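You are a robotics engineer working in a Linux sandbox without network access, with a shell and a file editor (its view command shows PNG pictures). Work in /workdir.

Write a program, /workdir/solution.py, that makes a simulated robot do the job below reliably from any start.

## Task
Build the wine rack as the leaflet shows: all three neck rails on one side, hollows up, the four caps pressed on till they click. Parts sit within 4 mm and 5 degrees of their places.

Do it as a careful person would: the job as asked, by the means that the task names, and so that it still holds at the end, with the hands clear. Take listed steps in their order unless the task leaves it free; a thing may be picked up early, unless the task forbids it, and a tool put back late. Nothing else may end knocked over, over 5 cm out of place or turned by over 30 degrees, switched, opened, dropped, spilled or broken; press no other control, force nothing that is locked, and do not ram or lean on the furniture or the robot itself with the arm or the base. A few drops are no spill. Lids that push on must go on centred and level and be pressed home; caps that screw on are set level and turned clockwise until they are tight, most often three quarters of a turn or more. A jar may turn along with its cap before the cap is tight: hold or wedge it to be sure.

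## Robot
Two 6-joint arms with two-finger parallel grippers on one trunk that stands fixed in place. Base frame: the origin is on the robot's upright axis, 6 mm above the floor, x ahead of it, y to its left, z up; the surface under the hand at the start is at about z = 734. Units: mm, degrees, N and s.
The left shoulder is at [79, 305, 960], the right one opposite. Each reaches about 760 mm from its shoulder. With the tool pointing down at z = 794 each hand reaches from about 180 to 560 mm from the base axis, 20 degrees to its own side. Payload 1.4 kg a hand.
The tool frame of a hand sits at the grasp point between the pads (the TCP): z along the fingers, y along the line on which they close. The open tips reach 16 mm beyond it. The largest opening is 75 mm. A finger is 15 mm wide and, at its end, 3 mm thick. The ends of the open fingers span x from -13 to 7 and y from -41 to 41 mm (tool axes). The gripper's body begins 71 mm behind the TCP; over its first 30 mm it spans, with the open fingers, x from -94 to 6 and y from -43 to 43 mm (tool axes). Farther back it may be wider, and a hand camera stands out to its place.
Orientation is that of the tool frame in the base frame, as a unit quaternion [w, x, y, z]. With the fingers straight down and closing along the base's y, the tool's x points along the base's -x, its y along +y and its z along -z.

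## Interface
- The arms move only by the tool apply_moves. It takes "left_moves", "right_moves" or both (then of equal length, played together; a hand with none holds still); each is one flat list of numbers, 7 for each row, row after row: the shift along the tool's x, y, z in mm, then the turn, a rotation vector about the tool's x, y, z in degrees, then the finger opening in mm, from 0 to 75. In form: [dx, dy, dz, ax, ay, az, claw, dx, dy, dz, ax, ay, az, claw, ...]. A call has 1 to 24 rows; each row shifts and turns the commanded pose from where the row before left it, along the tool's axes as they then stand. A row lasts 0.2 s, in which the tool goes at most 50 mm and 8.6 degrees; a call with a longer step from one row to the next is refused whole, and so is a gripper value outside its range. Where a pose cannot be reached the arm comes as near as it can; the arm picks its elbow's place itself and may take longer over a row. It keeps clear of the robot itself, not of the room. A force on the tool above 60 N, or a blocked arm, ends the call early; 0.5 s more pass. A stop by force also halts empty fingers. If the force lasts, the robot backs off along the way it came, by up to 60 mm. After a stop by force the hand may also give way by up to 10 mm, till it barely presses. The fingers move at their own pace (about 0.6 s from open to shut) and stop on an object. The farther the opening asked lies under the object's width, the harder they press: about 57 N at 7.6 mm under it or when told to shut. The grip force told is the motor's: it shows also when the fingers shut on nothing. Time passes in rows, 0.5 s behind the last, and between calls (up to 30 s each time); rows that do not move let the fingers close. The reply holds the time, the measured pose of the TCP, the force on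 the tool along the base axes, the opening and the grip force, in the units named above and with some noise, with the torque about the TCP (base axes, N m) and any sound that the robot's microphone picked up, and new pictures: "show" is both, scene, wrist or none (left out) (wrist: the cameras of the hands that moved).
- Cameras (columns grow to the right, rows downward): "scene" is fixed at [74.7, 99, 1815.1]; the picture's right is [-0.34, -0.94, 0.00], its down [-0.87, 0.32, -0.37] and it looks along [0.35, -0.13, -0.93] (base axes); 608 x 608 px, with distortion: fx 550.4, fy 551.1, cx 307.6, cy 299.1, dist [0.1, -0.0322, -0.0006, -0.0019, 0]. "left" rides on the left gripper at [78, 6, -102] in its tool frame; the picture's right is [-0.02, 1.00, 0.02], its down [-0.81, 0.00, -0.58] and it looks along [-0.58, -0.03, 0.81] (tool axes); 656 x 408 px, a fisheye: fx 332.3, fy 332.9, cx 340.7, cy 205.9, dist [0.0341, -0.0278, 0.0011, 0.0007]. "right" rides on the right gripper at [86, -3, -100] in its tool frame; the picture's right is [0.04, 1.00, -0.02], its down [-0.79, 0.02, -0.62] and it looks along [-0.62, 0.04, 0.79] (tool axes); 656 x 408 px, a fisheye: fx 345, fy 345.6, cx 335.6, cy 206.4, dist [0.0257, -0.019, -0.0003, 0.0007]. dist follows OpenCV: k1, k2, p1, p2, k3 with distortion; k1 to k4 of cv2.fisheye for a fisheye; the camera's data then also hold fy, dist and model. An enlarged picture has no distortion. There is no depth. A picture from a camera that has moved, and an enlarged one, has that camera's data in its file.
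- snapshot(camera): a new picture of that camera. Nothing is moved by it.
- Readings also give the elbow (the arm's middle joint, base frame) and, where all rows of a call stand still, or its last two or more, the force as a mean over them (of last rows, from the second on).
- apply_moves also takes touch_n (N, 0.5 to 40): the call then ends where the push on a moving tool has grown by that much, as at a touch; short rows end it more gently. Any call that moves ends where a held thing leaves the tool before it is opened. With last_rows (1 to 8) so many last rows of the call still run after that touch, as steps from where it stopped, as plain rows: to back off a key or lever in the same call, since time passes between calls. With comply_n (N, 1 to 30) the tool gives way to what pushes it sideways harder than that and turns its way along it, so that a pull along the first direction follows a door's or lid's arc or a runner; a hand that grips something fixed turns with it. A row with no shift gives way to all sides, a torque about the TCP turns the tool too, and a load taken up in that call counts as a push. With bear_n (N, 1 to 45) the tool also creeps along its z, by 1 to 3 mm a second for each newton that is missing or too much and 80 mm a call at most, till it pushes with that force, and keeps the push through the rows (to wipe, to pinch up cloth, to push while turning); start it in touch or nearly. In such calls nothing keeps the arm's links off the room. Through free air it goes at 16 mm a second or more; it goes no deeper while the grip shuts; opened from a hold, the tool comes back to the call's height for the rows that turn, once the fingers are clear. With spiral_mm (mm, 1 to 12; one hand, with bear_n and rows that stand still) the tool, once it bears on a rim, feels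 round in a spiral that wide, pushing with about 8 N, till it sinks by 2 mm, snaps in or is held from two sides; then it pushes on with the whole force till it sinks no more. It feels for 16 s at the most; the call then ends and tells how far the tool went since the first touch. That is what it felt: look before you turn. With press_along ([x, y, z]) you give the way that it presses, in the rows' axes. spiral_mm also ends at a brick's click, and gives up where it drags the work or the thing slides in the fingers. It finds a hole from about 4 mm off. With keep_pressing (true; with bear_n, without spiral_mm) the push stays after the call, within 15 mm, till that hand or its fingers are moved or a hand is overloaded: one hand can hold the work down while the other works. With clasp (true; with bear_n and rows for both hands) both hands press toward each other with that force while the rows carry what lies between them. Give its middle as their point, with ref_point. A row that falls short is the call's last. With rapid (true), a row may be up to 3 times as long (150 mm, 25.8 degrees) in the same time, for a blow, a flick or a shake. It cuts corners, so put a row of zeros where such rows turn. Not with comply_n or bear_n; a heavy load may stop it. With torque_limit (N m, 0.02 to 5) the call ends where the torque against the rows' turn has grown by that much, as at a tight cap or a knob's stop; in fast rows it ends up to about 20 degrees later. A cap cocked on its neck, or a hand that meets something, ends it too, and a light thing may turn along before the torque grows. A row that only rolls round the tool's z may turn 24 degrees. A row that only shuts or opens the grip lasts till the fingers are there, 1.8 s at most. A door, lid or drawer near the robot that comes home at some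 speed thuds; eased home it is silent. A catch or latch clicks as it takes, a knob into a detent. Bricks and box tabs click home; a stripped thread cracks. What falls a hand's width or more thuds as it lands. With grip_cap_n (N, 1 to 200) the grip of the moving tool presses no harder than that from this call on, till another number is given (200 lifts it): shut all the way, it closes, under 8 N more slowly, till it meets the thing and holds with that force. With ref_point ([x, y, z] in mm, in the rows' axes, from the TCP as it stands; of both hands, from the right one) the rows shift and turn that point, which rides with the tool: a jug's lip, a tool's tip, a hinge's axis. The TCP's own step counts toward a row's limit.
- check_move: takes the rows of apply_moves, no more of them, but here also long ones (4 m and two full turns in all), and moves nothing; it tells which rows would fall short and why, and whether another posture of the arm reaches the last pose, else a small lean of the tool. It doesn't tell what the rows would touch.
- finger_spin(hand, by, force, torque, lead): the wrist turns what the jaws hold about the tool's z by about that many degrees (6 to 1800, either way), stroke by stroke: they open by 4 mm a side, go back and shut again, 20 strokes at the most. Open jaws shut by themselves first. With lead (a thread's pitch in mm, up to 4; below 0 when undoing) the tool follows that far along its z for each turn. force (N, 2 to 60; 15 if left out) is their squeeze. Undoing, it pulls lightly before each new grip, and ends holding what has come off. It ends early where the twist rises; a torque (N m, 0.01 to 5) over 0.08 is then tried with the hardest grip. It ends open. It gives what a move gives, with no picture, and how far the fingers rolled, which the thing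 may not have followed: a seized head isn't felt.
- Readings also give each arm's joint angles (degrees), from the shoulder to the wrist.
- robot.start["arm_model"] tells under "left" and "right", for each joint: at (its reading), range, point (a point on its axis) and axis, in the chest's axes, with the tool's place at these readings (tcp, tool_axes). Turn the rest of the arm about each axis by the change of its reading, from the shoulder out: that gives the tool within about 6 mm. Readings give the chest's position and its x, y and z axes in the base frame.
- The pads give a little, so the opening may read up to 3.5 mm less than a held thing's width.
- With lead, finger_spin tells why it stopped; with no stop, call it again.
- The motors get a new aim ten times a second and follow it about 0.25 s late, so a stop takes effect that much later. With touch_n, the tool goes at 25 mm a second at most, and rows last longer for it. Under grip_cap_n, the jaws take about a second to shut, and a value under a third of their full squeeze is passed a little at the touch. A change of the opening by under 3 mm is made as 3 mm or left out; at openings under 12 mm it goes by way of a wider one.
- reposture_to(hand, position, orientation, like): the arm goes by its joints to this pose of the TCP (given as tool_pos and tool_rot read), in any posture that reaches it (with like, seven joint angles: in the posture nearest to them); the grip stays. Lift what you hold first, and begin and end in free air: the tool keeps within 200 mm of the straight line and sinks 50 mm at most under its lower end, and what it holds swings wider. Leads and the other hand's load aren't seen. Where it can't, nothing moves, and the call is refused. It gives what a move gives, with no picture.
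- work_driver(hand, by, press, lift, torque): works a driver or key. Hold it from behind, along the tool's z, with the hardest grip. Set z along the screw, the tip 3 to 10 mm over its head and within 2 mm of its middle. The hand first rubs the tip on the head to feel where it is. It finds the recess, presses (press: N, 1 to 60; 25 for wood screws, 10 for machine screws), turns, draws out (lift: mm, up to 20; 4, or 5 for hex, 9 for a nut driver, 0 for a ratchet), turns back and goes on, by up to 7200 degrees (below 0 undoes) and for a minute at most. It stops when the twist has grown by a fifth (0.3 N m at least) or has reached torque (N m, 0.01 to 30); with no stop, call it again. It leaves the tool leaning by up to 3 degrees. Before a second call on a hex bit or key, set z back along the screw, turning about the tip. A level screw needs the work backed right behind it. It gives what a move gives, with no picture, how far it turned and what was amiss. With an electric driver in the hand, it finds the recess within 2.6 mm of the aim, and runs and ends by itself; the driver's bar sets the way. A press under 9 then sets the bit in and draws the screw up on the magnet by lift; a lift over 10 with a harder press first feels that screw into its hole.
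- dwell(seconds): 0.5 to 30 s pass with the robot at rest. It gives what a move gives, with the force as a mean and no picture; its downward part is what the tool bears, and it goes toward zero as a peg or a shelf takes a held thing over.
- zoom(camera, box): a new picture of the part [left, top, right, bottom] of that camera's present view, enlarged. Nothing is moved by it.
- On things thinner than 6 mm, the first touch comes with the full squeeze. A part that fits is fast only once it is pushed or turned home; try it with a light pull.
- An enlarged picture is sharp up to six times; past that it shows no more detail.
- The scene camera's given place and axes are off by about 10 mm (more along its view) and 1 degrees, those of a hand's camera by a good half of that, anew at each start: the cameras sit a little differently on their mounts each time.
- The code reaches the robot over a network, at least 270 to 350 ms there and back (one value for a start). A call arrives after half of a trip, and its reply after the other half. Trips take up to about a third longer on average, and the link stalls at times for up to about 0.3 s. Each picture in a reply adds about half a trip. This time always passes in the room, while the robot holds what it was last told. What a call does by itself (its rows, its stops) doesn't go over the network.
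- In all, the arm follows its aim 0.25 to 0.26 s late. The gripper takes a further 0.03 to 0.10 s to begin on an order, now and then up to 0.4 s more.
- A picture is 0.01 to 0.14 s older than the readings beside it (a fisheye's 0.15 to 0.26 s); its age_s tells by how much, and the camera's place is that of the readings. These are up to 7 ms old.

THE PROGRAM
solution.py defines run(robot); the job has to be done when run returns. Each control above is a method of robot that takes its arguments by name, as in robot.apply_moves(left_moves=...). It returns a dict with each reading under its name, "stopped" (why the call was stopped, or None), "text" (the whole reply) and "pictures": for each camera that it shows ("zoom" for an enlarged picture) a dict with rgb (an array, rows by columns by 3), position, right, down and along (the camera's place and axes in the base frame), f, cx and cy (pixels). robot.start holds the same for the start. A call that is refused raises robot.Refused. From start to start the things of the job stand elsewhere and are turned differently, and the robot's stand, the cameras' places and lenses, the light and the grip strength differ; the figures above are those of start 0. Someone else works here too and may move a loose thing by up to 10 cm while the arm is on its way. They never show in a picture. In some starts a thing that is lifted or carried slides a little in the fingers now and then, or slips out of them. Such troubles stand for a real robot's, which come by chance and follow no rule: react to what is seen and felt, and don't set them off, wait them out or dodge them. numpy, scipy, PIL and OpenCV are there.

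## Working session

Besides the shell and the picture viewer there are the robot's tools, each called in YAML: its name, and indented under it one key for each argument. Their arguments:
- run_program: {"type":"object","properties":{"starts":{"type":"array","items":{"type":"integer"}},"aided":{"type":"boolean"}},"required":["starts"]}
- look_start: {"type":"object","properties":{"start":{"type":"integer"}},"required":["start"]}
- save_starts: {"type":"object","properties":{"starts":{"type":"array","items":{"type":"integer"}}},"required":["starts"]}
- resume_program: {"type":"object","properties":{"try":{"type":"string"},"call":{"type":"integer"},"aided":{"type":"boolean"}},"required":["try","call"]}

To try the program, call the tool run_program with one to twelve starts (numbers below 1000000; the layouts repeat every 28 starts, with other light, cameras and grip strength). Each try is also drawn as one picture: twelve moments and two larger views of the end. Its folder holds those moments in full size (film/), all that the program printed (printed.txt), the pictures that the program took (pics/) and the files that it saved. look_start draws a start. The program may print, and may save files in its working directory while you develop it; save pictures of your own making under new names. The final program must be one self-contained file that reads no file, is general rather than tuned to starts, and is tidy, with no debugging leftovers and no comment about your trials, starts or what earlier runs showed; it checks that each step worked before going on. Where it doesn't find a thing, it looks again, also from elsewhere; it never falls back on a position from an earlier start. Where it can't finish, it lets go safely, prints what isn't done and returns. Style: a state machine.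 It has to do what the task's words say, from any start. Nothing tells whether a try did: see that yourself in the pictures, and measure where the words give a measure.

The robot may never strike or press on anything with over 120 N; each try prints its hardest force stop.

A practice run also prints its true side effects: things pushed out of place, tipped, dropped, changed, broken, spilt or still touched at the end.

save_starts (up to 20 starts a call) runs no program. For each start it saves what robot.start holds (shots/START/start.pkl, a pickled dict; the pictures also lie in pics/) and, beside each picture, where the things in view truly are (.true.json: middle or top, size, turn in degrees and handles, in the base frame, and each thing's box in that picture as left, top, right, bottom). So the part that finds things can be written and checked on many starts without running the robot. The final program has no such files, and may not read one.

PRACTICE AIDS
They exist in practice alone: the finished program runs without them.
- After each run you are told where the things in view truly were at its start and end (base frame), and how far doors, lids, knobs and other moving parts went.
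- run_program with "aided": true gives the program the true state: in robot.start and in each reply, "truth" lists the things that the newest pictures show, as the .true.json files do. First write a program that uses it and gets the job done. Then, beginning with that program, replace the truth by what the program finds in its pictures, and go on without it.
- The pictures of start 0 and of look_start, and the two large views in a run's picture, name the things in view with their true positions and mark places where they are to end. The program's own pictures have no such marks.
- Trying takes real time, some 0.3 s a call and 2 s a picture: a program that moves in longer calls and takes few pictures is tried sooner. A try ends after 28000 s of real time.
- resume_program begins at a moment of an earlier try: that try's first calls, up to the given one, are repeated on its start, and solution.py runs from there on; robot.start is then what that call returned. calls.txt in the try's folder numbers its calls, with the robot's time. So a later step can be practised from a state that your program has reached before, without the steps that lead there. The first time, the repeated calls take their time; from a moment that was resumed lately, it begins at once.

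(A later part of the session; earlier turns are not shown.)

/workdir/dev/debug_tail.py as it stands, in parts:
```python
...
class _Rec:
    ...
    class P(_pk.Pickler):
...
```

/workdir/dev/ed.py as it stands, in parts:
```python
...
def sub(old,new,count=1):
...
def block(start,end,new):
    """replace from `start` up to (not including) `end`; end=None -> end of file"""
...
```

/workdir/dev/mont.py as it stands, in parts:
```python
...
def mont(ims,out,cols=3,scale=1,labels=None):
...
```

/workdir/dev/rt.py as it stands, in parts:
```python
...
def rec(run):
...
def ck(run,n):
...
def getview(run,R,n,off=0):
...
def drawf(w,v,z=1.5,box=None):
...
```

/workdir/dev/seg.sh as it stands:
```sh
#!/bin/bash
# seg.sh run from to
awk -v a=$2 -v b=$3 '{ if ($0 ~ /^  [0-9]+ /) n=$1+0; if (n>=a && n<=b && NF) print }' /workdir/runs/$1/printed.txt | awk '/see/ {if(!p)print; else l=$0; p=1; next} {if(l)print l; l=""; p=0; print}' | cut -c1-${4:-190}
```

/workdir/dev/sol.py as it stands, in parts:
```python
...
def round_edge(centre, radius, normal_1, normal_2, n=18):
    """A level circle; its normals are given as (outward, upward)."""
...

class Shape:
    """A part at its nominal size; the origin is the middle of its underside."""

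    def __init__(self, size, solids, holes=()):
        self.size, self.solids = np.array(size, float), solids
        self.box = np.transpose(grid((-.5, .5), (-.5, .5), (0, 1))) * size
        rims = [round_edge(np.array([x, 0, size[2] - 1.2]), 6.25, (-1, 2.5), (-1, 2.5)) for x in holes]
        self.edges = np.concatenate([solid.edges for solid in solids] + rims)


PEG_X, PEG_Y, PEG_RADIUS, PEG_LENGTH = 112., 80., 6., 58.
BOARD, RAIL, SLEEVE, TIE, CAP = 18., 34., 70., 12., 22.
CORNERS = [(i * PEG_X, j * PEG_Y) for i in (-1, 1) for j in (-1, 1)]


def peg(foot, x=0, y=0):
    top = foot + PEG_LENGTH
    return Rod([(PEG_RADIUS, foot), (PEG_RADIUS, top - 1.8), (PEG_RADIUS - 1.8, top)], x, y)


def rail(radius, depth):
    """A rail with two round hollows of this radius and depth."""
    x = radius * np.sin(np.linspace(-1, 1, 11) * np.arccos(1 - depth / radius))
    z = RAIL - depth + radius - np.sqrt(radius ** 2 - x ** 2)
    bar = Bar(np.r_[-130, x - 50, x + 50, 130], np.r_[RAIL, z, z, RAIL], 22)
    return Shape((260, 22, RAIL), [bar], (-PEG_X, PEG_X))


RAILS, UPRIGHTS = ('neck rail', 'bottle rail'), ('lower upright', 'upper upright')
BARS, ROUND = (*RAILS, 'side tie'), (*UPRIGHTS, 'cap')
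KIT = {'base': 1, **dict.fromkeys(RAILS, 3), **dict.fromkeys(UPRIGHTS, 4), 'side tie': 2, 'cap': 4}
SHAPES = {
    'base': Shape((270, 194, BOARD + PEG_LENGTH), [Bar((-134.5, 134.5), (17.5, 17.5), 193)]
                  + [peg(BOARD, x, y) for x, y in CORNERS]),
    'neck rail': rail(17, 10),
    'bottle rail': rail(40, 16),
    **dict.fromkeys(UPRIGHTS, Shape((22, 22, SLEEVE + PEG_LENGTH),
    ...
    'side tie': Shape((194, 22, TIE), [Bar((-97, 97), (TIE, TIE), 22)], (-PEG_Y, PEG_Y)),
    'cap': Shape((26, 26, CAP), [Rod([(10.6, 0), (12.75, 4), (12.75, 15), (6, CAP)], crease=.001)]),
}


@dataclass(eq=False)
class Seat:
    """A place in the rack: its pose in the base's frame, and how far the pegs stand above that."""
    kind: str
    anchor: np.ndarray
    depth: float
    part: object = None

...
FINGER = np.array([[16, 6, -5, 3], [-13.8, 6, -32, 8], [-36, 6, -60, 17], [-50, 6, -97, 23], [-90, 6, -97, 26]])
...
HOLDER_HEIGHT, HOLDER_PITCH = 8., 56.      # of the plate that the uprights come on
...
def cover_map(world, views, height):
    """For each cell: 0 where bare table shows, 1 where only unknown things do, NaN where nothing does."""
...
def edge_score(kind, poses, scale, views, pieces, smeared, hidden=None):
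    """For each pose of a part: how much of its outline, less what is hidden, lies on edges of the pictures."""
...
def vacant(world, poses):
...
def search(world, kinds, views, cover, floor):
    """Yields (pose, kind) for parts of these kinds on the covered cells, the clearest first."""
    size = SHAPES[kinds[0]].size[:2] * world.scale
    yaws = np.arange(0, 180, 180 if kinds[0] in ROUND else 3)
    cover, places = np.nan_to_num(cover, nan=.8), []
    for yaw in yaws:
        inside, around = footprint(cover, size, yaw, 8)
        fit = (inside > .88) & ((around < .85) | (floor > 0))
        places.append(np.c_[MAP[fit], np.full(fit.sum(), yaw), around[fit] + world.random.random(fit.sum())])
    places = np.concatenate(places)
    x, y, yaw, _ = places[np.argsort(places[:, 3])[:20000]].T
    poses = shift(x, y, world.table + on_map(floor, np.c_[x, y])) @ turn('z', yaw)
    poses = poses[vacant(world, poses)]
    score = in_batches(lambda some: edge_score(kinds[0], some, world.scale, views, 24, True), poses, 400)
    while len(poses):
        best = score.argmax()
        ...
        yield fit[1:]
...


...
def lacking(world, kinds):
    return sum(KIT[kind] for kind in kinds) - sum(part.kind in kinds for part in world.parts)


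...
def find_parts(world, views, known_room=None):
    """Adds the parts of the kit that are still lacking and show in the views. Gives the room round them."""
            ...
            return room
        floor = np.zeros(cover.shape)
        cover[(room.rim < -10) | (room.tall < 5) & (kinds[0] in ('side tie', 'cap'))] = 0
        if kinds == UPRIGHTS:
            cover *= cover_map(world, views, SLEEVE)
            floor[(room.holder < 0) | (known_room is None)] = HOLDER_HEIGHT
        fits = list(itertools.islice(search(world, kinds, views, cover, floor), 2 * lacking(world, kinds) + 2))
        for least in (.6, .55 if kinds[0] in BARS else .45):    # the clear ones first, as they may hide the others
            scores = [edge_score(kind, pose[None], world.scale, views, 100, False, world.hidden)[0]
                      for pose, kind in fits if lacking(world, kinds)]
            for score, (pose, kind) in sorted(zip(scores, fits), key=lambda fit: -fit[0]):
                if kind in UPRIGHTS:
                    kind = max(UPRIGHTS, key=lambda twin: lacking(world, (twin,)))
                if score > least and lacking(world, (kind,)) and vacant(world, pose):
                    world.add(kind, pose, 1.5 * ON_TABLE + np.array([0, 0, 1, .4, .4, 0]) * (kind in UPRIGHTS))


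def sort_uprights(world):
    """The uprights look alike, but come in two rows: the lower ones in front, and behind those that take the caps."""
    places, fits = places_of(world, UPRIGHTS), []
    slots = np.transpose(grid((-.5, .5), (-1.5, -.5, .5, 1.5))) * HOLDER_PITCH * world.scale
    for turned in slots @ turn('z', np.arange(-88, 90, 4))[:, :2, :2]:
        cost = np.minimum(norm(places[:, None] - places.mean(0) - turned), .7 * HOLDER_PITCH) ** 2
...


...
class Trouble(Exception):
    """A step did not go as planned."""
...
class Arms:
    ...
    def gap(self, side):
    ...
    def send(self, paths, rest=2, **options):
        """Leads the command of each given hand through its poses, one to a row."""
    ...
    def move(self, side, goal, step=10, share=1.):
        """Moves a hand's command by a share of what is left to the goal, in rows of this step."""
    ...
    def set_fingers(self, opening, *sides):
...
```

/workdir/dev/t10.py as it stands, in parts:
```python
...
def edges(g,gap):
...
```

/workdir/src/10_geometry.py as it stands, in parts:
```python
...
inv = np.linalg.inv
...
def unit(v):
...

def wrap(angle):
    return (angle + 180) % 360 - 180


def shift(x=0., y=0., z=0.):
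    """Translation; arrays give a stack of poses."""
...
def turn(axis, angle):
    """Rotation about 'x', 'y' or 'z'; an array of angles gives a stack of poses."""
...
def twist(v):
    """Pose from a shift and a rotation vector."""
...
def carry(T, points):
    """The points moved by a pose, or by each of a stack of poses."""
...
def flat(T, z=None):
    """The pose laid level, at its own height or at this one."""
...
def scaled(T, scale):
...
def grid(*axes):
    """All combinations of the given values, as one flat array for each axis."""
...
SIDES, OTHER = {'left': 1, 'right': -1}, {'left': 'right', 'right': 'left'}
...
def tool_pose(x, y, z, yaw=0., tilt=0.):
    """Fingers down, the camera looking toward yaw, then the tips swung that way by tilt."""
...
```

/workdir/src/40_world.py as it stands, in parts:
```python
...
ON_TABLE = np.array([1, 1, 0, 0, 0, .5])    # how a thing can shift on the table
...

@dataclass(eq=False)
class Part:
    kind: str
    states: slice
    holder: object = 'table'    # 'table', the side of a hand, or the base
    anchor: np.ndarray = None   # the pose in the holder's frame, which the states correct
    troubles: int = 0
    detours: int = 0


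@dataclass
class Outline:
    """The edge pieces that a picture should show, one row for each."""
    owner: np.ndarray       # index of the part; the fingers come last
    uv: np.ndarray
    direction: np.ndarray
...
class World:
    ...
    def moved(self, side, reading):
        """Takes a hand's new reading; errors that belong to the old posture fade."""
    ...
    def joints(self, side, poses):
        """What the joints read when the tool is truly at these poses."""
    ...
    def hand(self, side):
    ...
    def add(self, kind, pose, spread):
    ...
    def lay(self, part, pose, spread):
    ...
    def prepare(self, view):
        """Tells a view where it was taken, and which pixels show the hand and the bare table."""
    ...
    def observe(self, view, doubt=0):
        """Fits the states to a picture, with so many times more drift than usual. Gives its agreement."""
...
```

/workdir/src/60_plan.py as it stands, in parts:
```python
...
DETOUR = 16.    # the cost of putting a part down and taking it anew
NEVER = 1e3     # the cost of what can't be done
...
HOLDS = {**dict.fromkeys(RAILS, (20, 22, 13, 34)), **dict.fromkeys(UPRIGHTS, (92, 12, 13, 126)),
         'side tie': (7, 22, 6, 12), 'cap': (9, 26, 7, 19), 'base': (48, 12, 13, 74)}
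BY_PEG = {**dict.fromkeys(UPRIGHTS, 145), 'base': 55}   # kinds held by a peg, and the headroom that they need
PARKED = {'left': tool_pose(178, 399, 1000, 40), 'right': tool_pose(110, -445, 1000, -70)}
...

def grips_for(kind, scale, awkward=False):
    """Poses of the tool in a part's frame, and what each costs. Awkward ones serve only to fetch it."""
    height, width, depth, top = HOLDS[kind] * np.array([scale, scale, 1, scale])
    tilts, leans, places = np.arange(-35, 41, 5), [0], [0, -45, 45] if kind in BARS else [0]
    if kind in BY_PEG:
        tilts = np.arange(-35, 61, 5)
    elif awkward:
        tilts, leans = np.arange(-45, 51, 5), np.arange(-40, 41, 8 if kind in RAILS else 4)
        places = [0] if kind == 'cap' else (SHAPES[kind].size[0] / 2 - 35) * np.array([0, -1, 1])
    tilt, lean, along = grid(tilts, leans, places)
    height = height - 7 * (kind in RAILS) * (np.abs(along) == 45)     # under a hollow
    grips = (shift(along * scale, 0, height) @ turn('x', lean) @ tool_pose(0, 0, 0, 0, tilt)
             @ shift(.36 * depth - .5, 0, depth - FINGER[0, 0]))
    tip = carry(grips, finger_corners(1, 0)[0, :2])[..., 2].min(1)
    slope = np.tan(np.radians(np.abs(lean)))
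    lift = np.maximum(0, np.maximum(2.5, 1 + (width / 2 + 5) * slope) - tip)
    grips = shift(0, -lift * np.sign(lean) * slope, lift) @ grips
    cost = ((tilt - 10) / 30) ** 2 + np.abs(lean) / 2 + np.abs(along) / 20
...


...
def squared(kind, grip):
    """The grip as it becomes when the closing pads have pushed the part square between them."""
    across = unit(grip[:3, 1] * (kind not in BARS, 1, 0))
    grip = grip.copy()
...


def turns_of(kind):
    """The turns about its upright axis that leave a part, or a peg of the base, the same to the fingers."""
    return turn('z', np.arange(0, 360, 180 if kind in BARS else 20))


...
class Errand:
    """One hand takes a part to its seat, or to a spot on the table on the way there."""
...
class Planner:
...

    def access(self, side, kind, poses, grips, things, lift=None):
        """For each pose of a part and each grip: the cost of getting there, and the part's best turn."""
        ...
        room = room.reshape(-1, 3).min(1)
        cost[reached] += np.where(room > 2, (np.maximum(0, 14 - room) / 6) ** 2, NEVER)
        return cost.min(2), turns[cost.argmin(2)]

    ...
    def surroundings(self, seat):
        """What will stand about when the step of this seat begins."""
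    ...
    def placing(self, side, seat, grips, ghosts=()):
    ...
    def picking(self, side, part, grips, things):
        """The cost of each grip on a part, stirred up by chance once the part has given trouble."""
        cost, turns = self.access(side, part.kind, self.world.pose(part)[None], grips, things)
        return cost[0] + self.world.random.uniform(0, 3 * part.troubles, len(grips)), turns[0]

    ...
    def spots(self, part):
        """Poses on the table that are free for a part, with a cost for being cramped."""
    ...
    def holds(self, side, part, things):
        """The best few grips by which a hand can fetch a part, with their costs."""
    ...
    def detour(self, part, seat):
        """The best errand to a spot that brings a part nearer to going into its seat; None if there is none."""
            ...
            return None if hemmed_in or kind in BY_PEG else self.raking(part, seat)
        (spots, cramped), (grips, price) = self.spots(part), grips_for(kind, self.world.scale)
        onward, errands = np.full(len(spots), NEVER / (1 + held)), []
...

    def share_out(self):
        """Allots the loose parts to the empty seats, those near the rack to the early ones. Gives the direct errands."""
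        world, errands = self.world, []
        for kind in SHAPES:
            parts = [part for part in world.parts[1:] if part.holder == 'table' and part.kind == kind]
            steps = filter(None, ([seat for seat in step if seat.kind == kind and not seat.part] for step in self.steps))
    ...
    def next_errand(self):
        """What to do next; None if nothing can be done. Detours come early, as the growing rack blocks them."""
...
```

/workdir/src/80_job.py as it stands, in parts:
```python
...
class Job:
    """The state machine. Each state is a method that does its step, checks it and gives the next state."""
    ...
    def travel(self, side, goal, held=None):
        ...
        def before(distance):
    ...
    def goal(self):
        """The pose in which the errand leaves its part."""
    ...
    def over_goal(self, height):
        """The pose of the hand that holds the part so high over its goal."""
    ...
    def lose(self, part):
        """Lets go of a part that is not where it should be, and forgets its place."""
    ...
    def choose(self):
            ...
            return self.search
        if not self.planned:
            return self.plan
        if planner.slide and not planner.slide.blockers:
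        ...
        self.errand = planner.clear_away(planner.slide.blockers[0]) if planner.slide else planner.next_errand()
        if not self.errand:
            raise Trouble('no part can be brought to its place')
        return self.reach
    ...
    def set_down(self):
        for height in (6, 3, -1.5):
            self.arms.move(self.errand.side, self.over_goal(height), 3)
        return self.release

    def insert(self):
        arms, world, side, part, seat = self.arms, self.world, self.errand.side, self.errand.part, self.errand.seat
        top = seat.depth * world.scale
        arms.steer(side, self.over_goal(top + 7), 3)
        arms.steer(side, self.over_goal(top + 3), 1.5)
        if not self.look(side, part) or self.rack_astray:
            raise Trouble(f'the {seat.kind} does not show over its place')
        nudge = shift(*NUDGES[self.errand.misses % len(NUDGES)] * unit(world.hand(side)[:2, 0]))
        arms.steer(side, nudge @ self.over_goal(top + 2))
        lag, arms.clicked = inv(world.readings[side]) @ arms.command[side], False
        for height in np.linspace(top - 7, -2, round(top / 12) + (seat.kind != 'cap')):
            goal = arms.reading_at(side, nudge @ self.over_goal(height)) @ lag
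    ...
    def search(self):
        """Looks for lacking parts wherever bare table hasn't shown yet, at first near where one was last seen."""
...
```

```bash
cd /workdir; grep -n "wrap(" src/*.py; python - <<'EOF'
import sys; sys.path.insert(0,'dev')
from ed import *
sub('''def wrap(angle):
    return (angle + 180) % 360 - 180


''','')
# ---- shapes
sub('''class Shape:
''','''@dataclass
class Moved:
    """A solid at another pose."""
    solid: object
    pose: np.ndarray

    def hides(self, points, rays, reach):
        return self.solid.hides(carry(inv(self.pose), points), rays @ self.pose[:3, :3], reach)

    def distance(self, points):
        return self.solid.distance(carry(inv(self.pose), points))


class Shape:
''')
sub('''        self.size, self.solids = np.array(size, float), solids
        self.box = np.transpose(grid((-.5, .5), (-.5, .5), (0, 1))) * size
        rims = [round_edge(np.array([x, 0, size[2] - 1.2]), 6.25, (-1, 2.5), (-1, 2.5)) for x in holes]
        self.edges = np.concatenate([solid.edges for solid in solids] + rims)
''','''        self.size, self.solids = np.array(size, float), solids
        rims = [round_edge(np.array([x, 0, size[2] - 1.2]), 6.25, (-1, 2.5), (-1, 2.5)) for x in holes]
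        self.edges = np.concatenate([solid.edges for solid in solids] + rims)

    @cached_property
    def box(self):
        return np.transpose(grid((-.5, .5), (-.5, .5), (0, 1))) * self.size


class Fallen(Shape):
    """The shape of a kind after a quarter turn: a bar rolls about its x, a round part falls along it."""

    def __init__(self, before):
        shape, self.before, self.rolls = SHAPES[before], before, before not in ROUND
        rotation = turn('x' if self.rolls else 'y', 90)
        box = carry(rotation, shape.box)
        self.size, self.pose = np.ptp(box, axis=0), shift(*-box.mean(0)[:2], -box[:, 2].min()) @ rotation
        self.solids = [Moved(solid, self.pose) for solid in shape.solids]
        self.edges = shape.edges @ rotation[:3, :3].T
        self.edges[:, 0] += self.pose[:3, 3]

    @property
    def righted(self):
        """Where it is let go to stand as before. A bar has a finger under it, so it only passes its tipping point."""
        _, width, height = SHAPES[self.before].size
        slant = turn('x', .65 * self.rolls * np.degrees(np.arctan2(width, height)))
        return shift(y=-width / 2) @ slant @ shift(y=width / 2) @ inv(self.pose)
''')
sub('''crease=.001)]),
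}
''','''crease=.001)]),
}
SHAPES.update({'fallen ' + kind: Fallen(kind) for kind in BARS + ROUND})
SHAPES.update({'upturned ' + kind: Fallen('fallen ' + kind) for kind in RAILS})
FALLEN = [kind for kind in SHAPES if kind not in KIT]


def proper(kind):
    """The kind that a part is when it stands as it should."""
    return proper(SHAPES[kind].before) if kind in FALLEN else kind
''')
# ---- finder
sub('''    yaws = np.arange(0, 180, 180 if kinds[0] in ROUND else 3)
''','''    yaws = np.arange(0, 180 if kinds[0] in KIT else 360, 180 if kinds[0] in ROUND else 3)
''')
sub("fit = (inside > .88) &","fit = (inside > (.88 if kinds[0] in KIT else .8)) &")
sub("sum(part.kind in kinds for part in world.parts)\n","sum(proper(part.kind) in kinds for part in world.parts)\n")
block("        floor = np.zeros(cover.shape)\n","def sort_uprights",'''        cover[(room.rim < -10) | (room.tall < 5) & (kinds[0] in ('side tie', 'cap'))] = 0
        floor = np.zeros(cover.shape)
        sought = [search(world, (kind,), views, cover * (room.holder > 0), floor) for kind in FALLEN
                  if known_room and proper(kind) in kinds and lacking(world, (proper(kind),))]
        if kinds == UPRIGHTS:
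            cover = cover * cover_map(world, views, SLEEVE)
            floor = HOLDER_HEIGHT * ((room.holder < 0) | (known_room is None))
        fits = [fit for found in (search(world, kinds, views, cover, floor), *sought)
                for fit in itertools.islice(found, 2 * lacking(world, kinds) + 2)]
        for least in (.6, .55 if kinds[0] in BARS else .45):    # the clear ones first, as they may hide the others
            scores = [edge_score(kind, pose[None], world.scale, views, 100, False, world.hidden)[0]
                      - .08 * (kind in FALLEN) for pose, kind in fits if lacking(world, kinds)]
            for score, (pose, kind) in sorted(zip(scores, fits), key=lambda fit: -fit[0]):
                if kind in UPRIGHTS:
                    kind = max(UPRIGHTS, key=lambda twin: lacking(world, (twin,)))
                if score > least and lacking(world, (proper(kind),)) and vacant(world, pose):
                    world.add(kind, pose, 1.5 * ON_TABLE + np.array([0, 0, 1, .4, .4, 0]) * (kind in UPRIGHTS))


''')
# ---- planner
sub('''         'side tie': (7, 22, 6, 12), 'cap': (9, 26, 7, 19), 'base': (48, 12, 13, 74)}
''','''         'side tie': (7, 22, 6, 12), 'cap': (9, 26, 7, 19), 'base': (48, 12, 13, 74),
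         **{kind: (top - 5 if SHAPES[kind].rolls else top / 2, width, 6, top)
            for kind in FALLEN for _, width, top in [SHAPES[kind].size]}}
''')
block("def grips_for(","    tip = carry(grips",'''def grips_for(kind, scale, awkward=False):
    """Poses of the tool in a part's frame, and what each costs. Awkward ones serve only to fetch it."""
    height, width, depth, top = HOLDS[kind] * np.array([scale, scale, 1, scale])
    tilts, leans, places = np.arange(-35, 41, 5), [0], [0, -45, 45] if kind in BARS else [0]
    length, from_top = SHAPES[kind].size[0], kind in FALLEN and proper(kind) in ROUND
    if kind in BY_PEG:
        tilts = np.arange(-35, 61, 5)
    elif from_top:
        tilts, places = (-45, -40, -35, 45, 50, 55), [-length / 8]
    elif awkward:
        tilts, leans = np.arange(-45, 51, 5), np.arange(-40, 41, 8 if kind in RAILS else 4)
        places = [0] if kind == 'cap' else (length / 2 - 35) * np.array([0, -1, 1])
    tilt, lean, along = grid(tilts, leans, places)
    height = height - 7 * (kind in RAILS) * (np.abs(along) == 45)     # under a hollow
    grips = (shift(along * scale, 0, height) @ turn('x', lean) @ tool_pose(0, 0, 0, 180 * from_top * (tilt > 0), tilt)
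             @ shift(.36 * depth - .5, 0, depth - FINGER[0, 0]))
''')
sub("across = unit(grip[:3, 1] * (kind not in BARS, 1, 0))","across = unit(grip[:3, 1] * (kind in ROUND, 1, 0))")
sub("np.arange(0, 360, 180 if kind in BARS else 20))","np.arange(0, 360, 180 if proper(kind) in BARS else 20 if kind in KIT else 360))")
sub("""    def access(self, side, kind, poses, grips, things, lift=None):""","""    def access(self, side, kind, poses, grips, things, lift=None, margin=2):""")
sub("cost[reached] += np.where(room > 2, ","cost[reached] += np.where(room > margin, ")
sub('''        """The cost of each grip on a part, stirred up by chance once the part has given trouble."""
        cost, turns = self.access(side, part.kind, self.world.pose(part)[None], grips, things)
''','''        """The cost of each grip on a part. Once the part has given trouble, other and roomier grips get a chance."""
        pose = self.world.pose(part)[None]
        cost, turns = self.access(side, part.kind, pose, grips, things, margin=2 + 2 * (part.troubles % 4))
''')
block("        (spots, cramped), (grips, price) = self.spots(part)","    def share_out",'''        (spots, cramped), (grips, price) = self.spots(part), grips_for(seat.kind, self.world.scale)
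        onward, errands = np.full(len(spots), NEVER / (1 + (held or kind in FALLEN))), []
        for side in SIDES:      # the cost of going on from each spot: to the seat, or with a hand that has no hold yet
            place = price + self.placing(side, seat, grips)[0]
            fit = np.argsort(place)[:3]
            for extra, about in [(0, self.surroundings(seat))] + [(DETOUR, [])] * (not holds[side]):
                pick = self.access(side, seat.kind, spots, grips[fit], things + about)[0]
                onward = np.minimum(onward, (pick + place[fit]).min(1) + extra)
        becomes, stance = kind, np.eye(4)
        if kind in FALLEN:
            becomes, stance = SHAPES[kind].before, scaled(SHAPES[kind].righted, self.world.scale)
        for side in SIDES if len(spots) else ():
            for cost, grip in holds[side]:
                put, ends = self.access(side, becomes, spots, stance[None] @ (grip if held else squared(kind, grip)), things)
                total = cost + put[:, 0] + cramped + onward
                i = total.argmin()
                errands.append(Errand(total[i], side, part, grip, ends[i, 0] @ stance, seat, spots[i]))
        return min((errand for errand in errands if errand.cost < NEVER), default=None)

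    def clear_away(self, part):
        return self.detour(part, next(seat for seat in self.seats if seat.kind == proper(part.kind) and not seat.part))

''')
sub("        for kind in SHAPES:\n            parts = [part","        for kind in KIT:\n            parts = [part")
# ---- job
block("        if not self.planned:\n            return self.plan","        if not self.errand:\n            raise Trouble('no part",'''        urgent = [part for part in self.world.parts if part.kind in FALLEN]
        if not urgent and not self.planned:
            return self.plan
        urgent += planner.slide.blockers if planner.slide else []
        if not urgent and planner.slide:
            return self.slide_base
        self.errand = planner.clear_away(urgent[0]) if urgent else planner.next_errand()
''')
sub('''            self.arms.move(self.errand.side, self.over_goal(height), 3)
        return self.release
''','''            self.arms.move(self.errand.side, self.over_goal(height), 3)
        return self.stand_up if self.errand.part.kind in FALLEN else self.release

    def stand_up(self):
        """Lets go of a part that had fallen over. A bar settles as the finger is drawn from under it."""
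        arms, world, side, part = self.arms, self.world, self.errand.side, self.errand.part
        shape = SHAPES[part.kind]
        arms.move(side, self.over_goal(-3), 3)
        world.lay(part, flat(world.pose(part) @ scaled(shape.pose, world.scale), world.table), 4 * ON_TABLE)
        part.kind = shape.before
        arms.set_fingers(arms.gap(side) + 12, side)
        arms.move(side, shift(*-24 * unit(world.hand(side)[:2, 2])) @ world.hand(side), 3)
        return self.withdraw
''')
EOF
python dev/build.py; cd dev; cat > t64.py <<'EOF'
# t64.py run call [nviews]: redo the search offline from the recorded views, then plan
from rt import *
import sys,time
run,c=sys.argv[1],int(sys.argv[2]);R=rec(run);j=ck(run,c);w=j.world;P=j.planner
es=sol.edge_score
def spy(kind,poses,*a):
    s=es(kind,poses,*a)
    if len(a)==5 and s[0]>.35: log.append(f'{kind} {poses[0][:2,3].round()} {s[0]:.2f}')
    return s
sol.edge_score=spy
V=[]
for n in [n for n in R if n>c and R[n][3]['pictures']][:int(sys.argv[3]) if len(sys.argv)>3 else 10]:
    v=getview(run,R,n);w.moved(v.side,v.reading);w.prepare(v);w.observe(v);V.append(v)
    if len(V)>1:
        t=time.time();log=[];find_parts(w,V,P.room);print(n,lacking(w,KIT),f'{time.time()-t:.1f}s',sorted(set(log)))
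        if not lacking(w,KIT): break
p=w.parts[-1];print(p.kind,w.pose(p)[:3,3])
mont([drawf(w,v,600/v.size[0]) for v in V[-2:]],'/workdir/v/a.png',2,1,[0,1])
if p.kind in FALLEN:
    t=time.time();e=P.clear_away(p);print(f'{time.time()-t:.1f}s',e.cost,e.side,e.spot[:3,3],'q',w.joints(e.side,(e.spot@e.turn@e.grip)[None]),'pick',w.joints(e.side,(w.pose(p)@e.grip)[None]))
EOF
python t64.py 033_start201 631
```

```text
src/10_geometry.py:16:def wrap(angle):
637 0 12.6s ['bottle rail [482. 534.] 0.44', 'fallen bottle rail [480. 539.] 0.81', 'upturned bottle rail [762. 423.] 0.47']
fallen bottle rail [479.7  539.23 749.29]
1.8s 5.464472574343391 left [522.09 462.27 749.29] q [[ 19.95  53.88 134.33 -74.76  15.72  96.26]] pick [[28.84 65.25 50.   61.26 -2.57 -2.93]]
```

View /workdir/v/a.png

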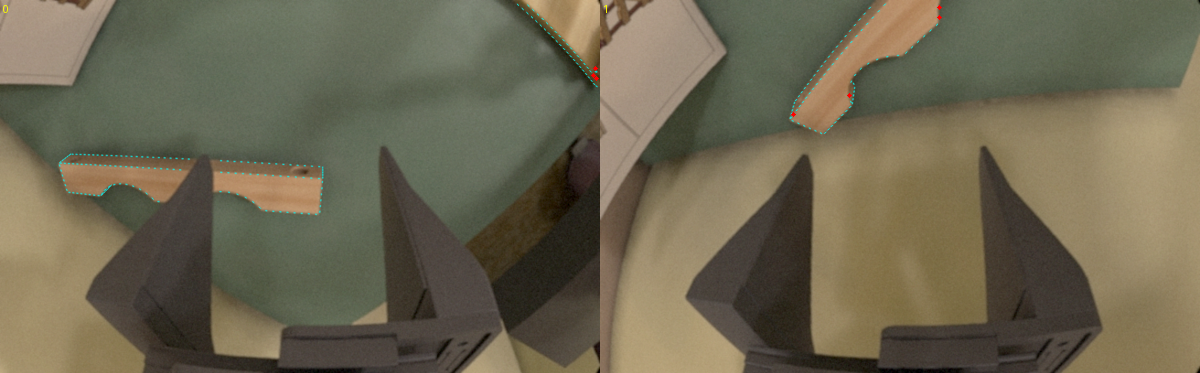

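```bash
cd /workdir; cat dev/build.py; python dev/build.py dbg RESUME=033_start201/ck0631_choose.pkl 'STOP=done>=14 and name=="choose"'; ls runs/033_start201/ck0631*
```

```text
"""build.py            -> dev/sol.py only
build.py final      -> solution.py
build.py dbg [RESUME=path] [STOP=expr of job,name,done]"""
import glob,sys
src='\n\n'.join(open(f).read().strip('\n')+'\n' for f in sorted(glob.glob('/workdir/src/*.py')))
tail=open('/workdir/dev/debug_tail.py').read()
open('/workdir/dev/sol.py','w').write(src)
open('/workdir/dev/soldbg.py','w').write(src+'\n\n'+tail)
for a in sys.argv[2:]:
    k,v=a.split('=',1)
    if k=='RESUME': tail=tail.replace('RESUME = None',f"RESUME = '/workdir/runs/{v}'")
    if k=='STOP': tail=tail.replace('STOP = None',f'STOP = lambda job, name, done: {v}')
    if k=='EXTRA': src+='\n\n'+open(v).read()
if len(sys.argv)>1: open('/workdir/solution.py','w').write(src if sys.argv[1]=='final' else src+'\n\n'+tail)
runs/033_start201/ck0631_choose.pkl
runs/033_start201/ck0631_search.pkl
```

resume_program:
  try: "033_start201"
  call: 631

```text
start 201: the program ran to its end; ended at 1868 s after 94 calls; force stops 0; side effects: the hand isn't clear of rack body; picture: runs/034_start201/film.png
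truly, at the start (base frame, mm): wine rack base middle [404.0, 93.0, 789.0], turned -97.0 degrees; neck rail middle [555.0, 404.0, 767.0], turned -108.0 degrees; bottle rail middle [423.0, 389.0, 767.0], turned -99.0 degrees; rack upright middle [439.0, -90.0, 824.0], turned 7.0 degrees; rack upright middle [427.0, -170.0, 824.0], turned -41.0 degrees; rack upright middle [431.0, -207.0, 824.0], turned -179.0 degrees; rack upright middle [434.0, -278.0, 824.0], turned 165.0 degrees; neck rail middle [487.0, 404.0, 767.0], turned -103.0 degrees; bottle rail middle [310.0, 458.0, 767.0], turned -88.0 degrees; rack upright middle [479.0, -107.0, 824.0], turned 122.0 degrees; rack upright middle [505.0, -185.0, 824.0], turned -144.0 degrees; rack upright middle [506.0, -223.0, 824.0], turned -121.0 degrees; rack upright middle [492.0, -298.0, 824.0], turned -135.0 degrees; neck rail middle [377.0, 447.0, 767.0], turned -97.0 degrees; bottle rail middle [238.0, 416.0, 767.0], turned -91.0 degrees; side tie middle [200.0, -206.0, 755.0], turned 88.0 degrees
truly, at the end (base frame, mm): wine rack base middle [334.0, 75.0, 789.0], turned -78.0 degrees; neck rail middle [416.0, 92.0, 1005.0], turned 102.0 degrees; bottle rail middle [251.0, 58.0, 1005.0], turned -78.0 degrees; rack upright middle [391.0, 208.0, 871.0], turned 31.0 degrees; rack upright middle [441.0, -23.0, 871.0], turned -19.0 degrees; rack upright middle [226.0, 173.0, 871.0], turned 164.0 degrees; rack upright middle [276.0, -58.0, 871.0], turned -152.0 degrees; neck rail middle [416.0, 92.0, 785.0], turned 102.0 degrees; bottle rail middle [251.0, 58.0, 895.0], turned 102.0 degrees; rack upright middle [391.0, 208.0, 980.0], turned 163.0 degrees; rack upright middle [441.0, -23.0, 980.0], turned -123.0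 degrees; rack upright middle [227.0, 173.0, 980.0], turned -118.0 degrees; rack upright middle [276.0, -58.0, 980.0], turned -89.0 degrees; neck rail middle [416.0, 93.0, 895.0], turned 102.0 degrees; bottle rail middle [251.0, 58.0, 785.0], turned 102.0 degrees; side tie middle [358.0, 519.0, 755.0], turned -147.0 degrees
```

```bash
cd /workdir; bash dev/seg.sh 034_start201 631 672 150 | cut -c1-150 | grep -v "^  6[34][0-9] "; grep -E '^REACH' runs/034_start201/printed.txt | cut -c1-160
```

```text
    see base(164,0.87)[0.3 -0.2 -0.2 -0.0 -0.0 0.0] low: s1.0535
    see base(856,0.88)[-1.1 0.3 0.1 0.1 -0.0 -0.1] low: s1.0535
CHOOSE #638 done 13 t1619 
REACH #638 done 13 t1621 left fallen bottle rail cost 5 tilt 5 lean 0 at [2.5 -0.0 27.7] from [480.5 539.7 749.3] to spot [538.7 470.5 765.9]
    see base(0,0.80)[0.0 0.0 0.0 0.0 -0.0 0.0] fallen bottle rail(611,0.97)[0.0 -0.3 -0.1 -0.0 -0.0 -0.0] low: s1.0535
GRASP #641 done 13 t1632 
    see base(0,0.80)[0.0 0.1 0.2 0.0 0.0 -0.0] fallen bottle rail(505,0.98)[-1.5 0.1 -0.0 -0.1 0.2 -0.1] low: s1.0535
CARRY #648 done 13 t1640 
  650 l24 gap35.0 F[1.9 1.3 -0.5] goal[41.3 -63.6 38.4 15.8 -10.5 29.6] 
  651 l24 gap35.0 F[-0.9 -0.6 2.8] goal[0.5 -7.1 4.3 0.8 -0.1 0.3] 
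  652 l2 gap35.0 F[-0.4 -0.4 1.6] goal[0.5 -7.0 4.3 0.8 -0.1 0.3] 
    see base(0,0.80)[-0.0 -0.0 -0.0 -0.0 0.0 0.0] fallen bottle rail(488,0.69)[0.4 -0.9 0.3 0.1 0.1 0.3] low: s1.0535
    see base(0,0.80)[-0.0 -0.0 -0.0 -0.0 -0.0 0.0] fallen bottle rail(505,0.80)[1.3 -0.4 -0.4 0.7 -0.2 0.2] low: s1.0535
SET_DOWN #652 done 13 t1666 
  653 l4 gap35.0 F[-1.0 -0.1 2.7] goal[-0.4 -5.4 2.3 0.2 0.0 0.3] 
  654 l4 gap35.0 F[0.3 0.1 1.3] goal[-0.8 -3.3 0.7 -0.1 0.2 -0.1] 
  655 l4 gap35.0 F[-0.9 -0.3 3.6] goal[0.7 -1.6 -0.9 -0.8 0.1 -0.2] 
STAND_UP #655 done 13 t1670 
  656 l4 gap35.0 F[-0.3 0.3 -2.6] goal[-0.6 -1.1 -0.7 -1.0 0.0 0.1] 
  657 l4 gap46.9 F[-0.9 -0.1 -0.7] grip[-0.0 -7.4 -0.7 -69.7 0.6 6.2] 
  658 l11 gap46.9 F[1.9 -0.1 2.9] grip[2.4 -31.2 -0.4 -69.5 1.2 6.5] 
WITHDRAW #658 done 13 t1675 
  659 l6 gap46.9 F[0.3 -0.7 -3.8] grip[3.2 -58.0 -19.0 -68.5 0.9 5.7] 
  660 l2 gap46.9 F[0.2 -0.1 -2.0] grip[3.2 -58.0 -19.0 -68.5 0.9 5.7] 
    see base(0,0.80)[0.1 0.4 -1.1 0.1 -0.1 0.0] bottle rail(656,0.98)[3.0 4.7 -1.4 0.1 -0.0 1.1] low: s1.0534
CHOOSE #660 done 13 t1678 
PLAN #660 done 13 t1678 
CHOOSE #660 done 13 t1678 
REACH #660 done 13 t1681 left side tie cost 6 tilt 35 lean -4 at [7.1 -0.8 19.0] from [210.8 -262.2 749.3] to spot [357.8 516.9 749.3]
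  661 l4 gap38.9 F[-0.3 -0.1 -1.3] grip[573.4 223.2 -456.3 -72.5 31.9 16.8] 
  662 l23 gap38.9 F[0.3 0.2 -4.4] grip[453.3 316.5 -481.6 -72.0 14.4 -2.3] 
  663 l23 gap38.9 F[-6.7 1.9 -3.1] grip[268.5 289.7 -551.3 -64.5 -10.6 -38.6] 
  664 l23 gap38.9 F[0.3 -0.2 -1.6] grip[38.2 73.3 -409.7 -30.7 -5.3 -0.9] 
  665 l22 gap38.9 F[-1.7 4.2 -1.1] grip[-28.9 -61.0 -249.0 -6.3 -1.3 20.4] 
  666 l22 gap38.9 F[-0.7 0.5 1.2] grip[2.2 -1.2 -50.1 -0.4 0.2 -0.1] 
  667 l2 gap38.9 F[-0.1 -0.9 0.5] grip[2.2 -1.2 -50.1 -0.4 0.2 -0.1] 
    see base(0,0.80)[0.5 -0.5 -0.6 -0.0 0.0 0.2] side tie(382,0.81)[0.4 -1.2 -0.5 -0.0 0.0 0.1] low: s1.0535
GRASP #667 done 13 t1727 
  668 l4 gap38.9 F[-1.8 5.7 1.3] grip[-0.8 -1.4 -34.7 0.0 -0.1 0.0] 
  669 l2 gap38.9 F[-1.4 4.3 0.9] grip[-0.7 -1.1 -34.7 -0.0 -0.1 0.0] 
    see base(0,0.80)[-0.7 1.2 0.0 0.0 -0.0 -0.2] side tie(390,0.77)[-0.6 2.2 -0.1 0.0 -0.0 -0.1] low: s1.0535
  670 l3 gap38.9 F[-2.1 6.5 0.6] grip[-1.4 -0.9 -30.9 0.1 0.1 0.2] 
  671 l3 gap38.9 F[0.8 -1.9 -0.6] grip[2.2 -1.0 -29.1 0.2 0.2 0.0] 
  672 l3 gap38.9 F[-0.3 0.9 -1.4] grip[1.3 -1.1 -29.2 0.1 0.2 0.1] 
REACH #638 done 13 t1621 left fallen bottle rail cost 5 tilt 5 lean 0 at [2.5 -0.0 27.7] from [480.5 539.7 749.3] to spot [538.7 470.5 765.9]
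REACH #660 done 13 t1681 left side tie cost 6 tilt 35 lean -4 at [7.1 -0.8 19.0] from [210.8 -262.2 749.3] to spot [357.8 516.9 749.3]
REACH #693 done 13 t1812 left bottle rail cost 3 tilt 20 lean 0 at [-5.0 0.0 22.5] from [519.1 469.9 749.2] to seat [252.1 57.6 987.3]
```

```bash
cd /workdir; python - <<'EOF'
import sys; sys.path.insert(0,'dev')
from ed import *
sub("arms.move(side, self.over_goal(-3), 3)","arms.move(side, self.over_goal(-4), 3)")
EOF
cat > dev/x_drop.py <<'EOF'
_T = dict(todo=None, drop=False, n=0)
_choose, _carry = Job.choose, Job.carry
def choose(self):
    w = self.world
    if _T['todo'] is None:
        k = int(abs(self.arms.robot.start['left_tool_pos'][0]) * 10) % 4
        _T['todo'] = list(np.roll(['lower upright', RAILS[k % 2], 'cap', 'side tie'], k))
        sort_uprights(w); self.sorted = True
    self.planned = True
    if self.troubles >= 7: return self.report
    if not lacking(w, KIT) and not any(p.kind in FALLEN for p in w.parts):
        if not _T['todo']: return self.finish
        kind = _T['todo'].pop(0); self.troubles = 0
        es = [e for e in (self.planner.clear_away(p) for p in w.parts if p.kind == kind) if e and not e.raking]
        if not es: return self.choose
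        self.errand = min(es); _T['drop'] = True
        print('TEST', kind)
        return self.reach
    return _choose(self)
def carry_(self):
    if not _T['drop']: return _carry(self)
    _T['drop'] = False
    e = self.errand; k = e.part.kind
    for h, a in [(40, 55), (40, -55), (60, 40), (60, -40), (60, 25), (60, -25), (60, 0)]:
        g = self.world.grip(e.part)
        R = twist(np.r_[0, 0, 0, (g[:3, 1] if k in ROUND else X) * a * (.5 if k in UPRIGHTS else 1.3 if k == 'side tie' else 1)])
        try:
            self.travel(e.side, shift(z=h * (1 if k in RAILS else .5)) @ self.goal() @ R @ g, e.part); print('DROP', k, h, a); break
        except Trouble as t: pass
    self.arms.set_fingers(60, e.side); self.arms.send({e.side: []}, rest=10)
    self.arms.move(e.side, shift(z=40) @ self.world.hand(e.side))
    return self.lose(e.part)
Job.choose, Job.carry = choose, carry_
EOF
python dev/build.py dbg EXTRA=dev/x_drop.py
```

```text
(no output)
```

run_program:
  starts: [206,208,211,213,199]

```text
start 206: the program ran to its end; ended at 456 s after 140 calls; force stops 0; side effects: none; picture: runs/035_start206/film.png
truly, at the start (base frame, mm): wine rack base middle [387.0, 30.0, 771.0], turned -106.0 degrees; neck rail middle [317.0, 394.0, 750.0], turned -113.0 degrees; bottle rail middle [361.0, 365.0, 750.0], turned -110.0 degrees; rack upright middle [351.0, -198.0, 805.0], turned 100.0 degrees; rack upright middle [333.0, -254.0, 805.0], turned 100.0 degrees; rack upright middle [336.0, -292.0, 805.0], turned 58.0 degrees; rack upright middle [343.0, -347.0, 805.0], turned -56.0 degrees; neck rail middle [461.0, 343.0, 750.0], turned -110.0 degrees; bottle rail middle [528.0, 291.0, 750.0], turned -105.0 degrees; rack upright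 middle [398.0, -182.0, 805.0], turned -170.0 degrees; rack upright middle [388.0, -229.0, 805.0], turned 107.0 degrees; rack upright middle [384.0, -290.0, 805.0], turned 70.0 degrees; rack upright middle [401.0, -346.0, 805.0], turned -80.0 degrees; neck rail middle [406.0, 341.0, 750.0], turned -107.0 degrees; bottle rail middle [583.0, 283.0, 750.0], turned -103.0 degrees; side tie middle [218.0, 63.0, 739.0], turned -102.0 degrees
truly, at the end (base frame, mm): wine rack base middle [390.0, 30.0, 771.0], turned -106.0 degrees; neck rail middle [317.0, 394.0, 750.0], turned -113.0 degrees; bottle rail middle [361.0, 365.0, 750.0], turned -110.0 degrees; rack upright middle [351.0, -198.0, 805.0], turned 100.0 degrees; rack upright middle [333.0, -254.0, 805.0], turned 100.0 degrees; rack upright middle [336.0, -292.0, 805.0], turned 58.0 degrees; rack upright middle [401.0, -481.0, 744.0], turned -119.0 degrees; neck rail middle [461.0, 343.0, 750.0], turned -110.0 degrees; bottle rail middle [528.0, 291.0, 750.0], turned -105.0 degrees; rack upright middle [398.0, -182.0, 805.0], turned -170.0 degrees; rack upright middle [388.0, -229.0, 805.0], turned 107.0 degrees; rack upright middle [384.0, -290.0, 805.0], turned 70.0 degrees; rack upright middle [401.0, -346.0, 805.0], turned -80.0 degrees; neck rail middle [406.0, 341.0, 750.0], turned -107.0 degrees; bottle rail middle [583.0, 283.0, 750.0], turned -103.0 degrees; side tie middle [245.0, 120.0, 739.0], turned -101.0 degrees

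start 208: the program ran to its end; ended at 489 s after 136 calls; force stops 0; side effects: none; picture: runs/035_start208/film.png
truly, at the start (base frame, mm): wine rack base middle [431.0, 64.0, 770.0], turned -8.0 degrees; neck rail middle [538.0, 400.0, 750.0], turned 99.0 degrees; bottle rail middle [257.0, 346.0, 750.0], turned 84.0 degrees; rack upright middle [467.0, -130.0, 803.0], turned -130.0 degrees; rack upright middle [481.0, -168.0, 803.0], turned -31.0 degrees; rack upright middle [509.0, -224.0, 803.0], turned 141.0 degrees; rack upright middle [512.0, -282.0, 803.0], turned -177.0 degrees; neck rail middle [337.0, 364.0, 750.0], turned -82.0 degrees; bottle rail middle [434.0, 406.0, 750.0], turned 100.0 degrees; rack upright middle [510.0, -123.0, 803.0], turned -69.0 degrees; rack upright middle [542.0, -168.0, 803.0], turned 158.0 degrees; rack upright middle [550.0, -241.0, 803.0], turned -91.0 degrees; rack upright middle [557.0, -287.0, 803.0], turned -172.0 degrees; neck rail middle [489.0, 385.0, 750.0], turned 105.0 degrees; bottle rail middle [389.0, 370.0, 750.0], turned 106.0 degrees; side tie middle [361.0, -236.0, 739.0], turned -84.0 degrees
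truly, at the end (base frame, mm): wine rack base middle [431.0, 64.0, 770.0], turned -8.0 degrees; neck rail middle [538.0, 400.0, 750.0], turned 99.0 degrees; bottle rail middle [275.0, 177.0, 750.0], turned -100.0 degrees; rack upright middle [467.0, -130.0, 803.0], turned -130.0 degrees; rack upright middle [481.0, -168.0, 803.0], turned -31.0 degrees; rack upright middle [509.0, -224.0, 803.0], turned 141.0 degrees; rack upright middle [411.0, -67.0, 750.0], turned 119.0 degrees; neck rail middle [337.0, 364.0, 750.0], turned -82.0 degrees; bottle rail middle [434.0, 406.0, 750.0], turned 100.0 degrees; rack upright middle [510.0, -123.0, 803.0], turned -69.0 degrees; rack upright middle [542.0, -168.0, 803.0], turned 158.0 degrees; rack upright middle [550.0, -241.0, 803.0], turned -91.0 degrees; rack upright middle [557.0, -287.0, 803.0], turned -172.0 degrees; neck rail middle [489.0, 385.0, 750.0], turned 105.0 degrees; bottle rail middle [389.0, 370.0, 750.0], turned 106.0 degrees; side tie middle [361.0, -236.0, 739.0], turned -84.0 degrees

start 211: the program ran to its end; ended at 308 s after 95 calls; force stops 0; side effects: none; picture: runs/035_start211/film.png
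truly, at the start (base frame, mm): wine rack base middle [427.0, 40.0, 774.0], turned 83.0 degrees; neck rail middle [604.0, 400.0, 752.0], turned -79.0 degrees; bottle rail middle [472.0, 404.0, 752.0], turned -95.0 degrees; rack upright middle [470.0, -166.0, 809.0], turned 147.0 degrees; rack upright middle [492.0, -197.0, 809.0], turned -163.0 degrees; rack upright middle [476.0, -249.0, 809.0], turned 155.0 degrees; rack upright middle [463.0, -319.0, 809.0], turned -102.0 degrees; neck rail middle [340.0, 377.0, 752.0], turned -94.0 degrees; bottle rail middle [535.0, 377.0, 752.0], turned -91.0 degrees; rack upright middle [530.0, -150.0, 809.0], turned -109.0 degrees; rack upright middle [533.0, -198.0, 809.0], turned 33.0 degrees; rack upright middle [543.0, -296.0, 809.0], turned 79.0 degrees; rack upright middle [537.0, -354.0, 809.0], turned -155.0 degrees; neck rail middle [421.0, 385.0, 752.0], turned -99.0 degrees; bottle rail middle [286.0, 406.0, 752.0], turned -99.0 degrees; side tie middle [349.0, -217.0, 740.0], turned 60.0 degrees
truly, at the end (base frame, mm): wine rack base middle [427.0, 40.0, 774.0], turned 83.0 degrees; neck rail middle [604.0, 400.0, 752.0], turned -79.0 degrees; bottle rail middle [472.0, 404.0, 752.0], turned -95.0 degrees; rack upright middle [470.0, -166.0, 809.0], turned 147.0 degrees; rack upright middle [492.0, -197.0, 809.0], turned -163.0 degrees; rack upright middle [476.0, -249.0, 809.0], turned 155.0 degrees; rack upright middle [385.0, -380.0, 746.0], turned -103.0 degrees; neck rail middle [340.0, 377.0, 752.0], turned -94.0 degrees; bottle rail middle [535.0, 377.0, 752.0], turned -91.0 degrees; rack upright middle [530.0, -150.0, 809.0], turned -109.0 degrees; rack upright middle [533.0, -198.0, 809.0],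 turned 33.0 degrees; rack upright middle [543.0, -296.0, 809.0], turned 79.0 degrees; rack upright middle [537.0, -354.0, 809.0], turned -155.0 degrees; neck rail middle [421.0, 385.0, 752.0], turned -99.0 degrees; bottle rail middle [286.0, 406.0, 752.0], turned -99.0 degrees; side tie middle [324.0, -213.0, 740.0], turned 37.0 degrees

start 213: the program ran to its end; ended at 384 s after 81 calls; force stops 0; side effects: none; picture: runs/035_start213/film.png
truly, at the start (base frame, mm): wine rack base middle [396.0, 225.0, 773.0], turned -92.0 degrees; neck rail middle [199.0, 464.0, 753.0], turned -79.0 degrees; bottle rail middle [362.0, 506.0, 753.0], turned -90.0 degrees; rack upright middle [437.0, 33.0, 806.0], turned 152.0 degrees; rack upright middle [426.0, -17.0, 806.0], turned -117.0 degrees; rack upright middle [407.0, -70.0, 806.0], turned -1.0 degrees; rack upright middle [414.0, -128.0, 806.0], turned -160.0 degrees; neck rail middle [506.0, 545.0, 753.0], turned 104.0 degrees; bottle rail middle [433.0, 545.0, 753.0], turned -76.0 degrees; rack upright middle [488.0, 1.0, 806.0], turned -49.0 degrees; rack upright middle [470.0, -69.0, 806.0], turned -73.0 degrees; rack upright middle [472.0, -122.0, 806.0], turned 156.0 degrees; rack upright middle [447.0, -162.0, 806.0], turned 124.0 degrees; neck rail middle [319.0, 498.0, 753.0], turned -87.0 degrees; bottle rail middle [254.0, 519.0, 753.0], turned -82.0 degrees; side tie middle [291.0, -136.0, 743.0], turned -100.0 degrees
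truly, at the end (base frame, mm): wine rack base middle [396.0, 225.0, 773.0], turned -92.0 degrees; neck rail middle [199.0, 464.0, 753.0], turned -79.0 degrees; bottle rail middle [362.0, 506.0, 753.0], turned -90.0 degrees; rack upright middle [437.0, 33.0, 806.0], turned 152.0 degrees; rack upright middle [426.0, -17.0, 806.0], turned -117.0 degrees; rack upright middle [407.0, -70.0, 806.0], turned -1.0 degrees; rack upright middle [414.0, -128.0, 806.0], turned -160.0 degrees; neck rail middle [506.0, 545.0, 753.0], turned 104.0 degrees; bottle rail middle [433.0, 545.0, 753.0], turned -76.0 degrees; rack upright middle [488.0, 1.0, 806.0], turned -49.0 degrees; rack upright middle [470.0, -69.0, 806.0], turned -73.0 degrees; rack upright middle [472.0, -122.0, 806.0], turned 156.0 degrees; rack upright middle [447.0, -162.0, 806.0], turned 124.0 degrees; neck rail middle [319.0, 498.0, 753.0], turned -87.0 degrees; bottle rail middle [254.0, 519.0, 753.0], turned -82.0 degrees; side tie middle [291.0, -136.0, 743.0], turned -100.0 degrees

start 199: the program ran to its end; ended at 284 s after 93 calls; force stops 0; side effects: none; picture: runs/035_start199/film.png
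truly, at the start (base frame, mm): wine rack base middle [399.0, 99.0, 769.0], turned 86.0 degrees; neck rail middle [540.0, 396.0, 749.0], turned -86.0 degrees; bottle rail middle [318.0, 395.0, 749.0], turned -95.0 degrees; rack upright middle [449.0, -105.0, 801.0], turned 99.0 degrees; rack upright middle [469.0, -206.0, 801.0], turned -171.0 degrees; rack upright middle [495.0, -248.0, 801.0], turned -61.0 degrees; rack upright middle [511.0, -285.0, 801.0], turned 78.0 degrees; neck rail middle [440.0, 461.0, 749.0], turned -91.0 degrees; bottle rail middle [495.0, 453.0, 749.0], turned -86.0 degrees; rack upright middle [506.0, -103.0, 801.0], turned -146.0 degrees; rack upright middle [524.0, -185.0, 801.0], turned -80.0 degrees; rack upright middle [552.0, -230.0, 801.0], turned 167.0 degrees; rack upright middle [568.0, -263.0, 801.0], turned -142.0 degrees; neck rail middle [367.0, 398.0, 749.0], turned -95.0 degrees; bottle rail middle [231.0, 416.0, 749.0], turned -88.0 degrees; side tie middle [335.0, -190.0, 738.0], turned 25.0 degrees
truly, at the end (base frame, mm): wine rack base middle [399.0, 99.0, 769.0], turned 86.0 degrees; neck rail middle [540.0, 396.0, 749.0], turned -86.0 degrees; bottle rail middle [318.0, 395.0, 749.0], turned -95.0 degrees; rack upright middle [499.0, -336.0, 743.0], turned 77.0 degrees; rack upright middle [469.0, -206.0, 801.0], turned -171.0 degrees; rack upright middle [495.0, -248.0, 801.0], turned -61.0 degrees; rack upright middle [511.0, -285.0, 801.0], turned 79.0 degrees; neck rail middle [440.0, 461.0, 749.0], turned -91.0 degrees; bottle rail middle [495.0, 453.0, 749.0], turned -86.0 degrees; rack upright middle [506.0, -103.0, 801.0], turned -146.0 degrees; rack upright middle [524.0, -185.0, 801.0], turned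 -80.0 degrees; rack upright middle [552.0, -230.0, 801.0], turned 167.0 degrees; rack upright middle [568.0, -263.0, 801.0], turned -142.0 degrees; neck rail middle [367.0, 398.0, 749.0], turned -95.0 degrees; bottle rail middle [231.0, 416.0, 749.0], turned -88.0 degrees; side tie middle [335.0, -190.0, 738.0], turned 25.0 degrees
```

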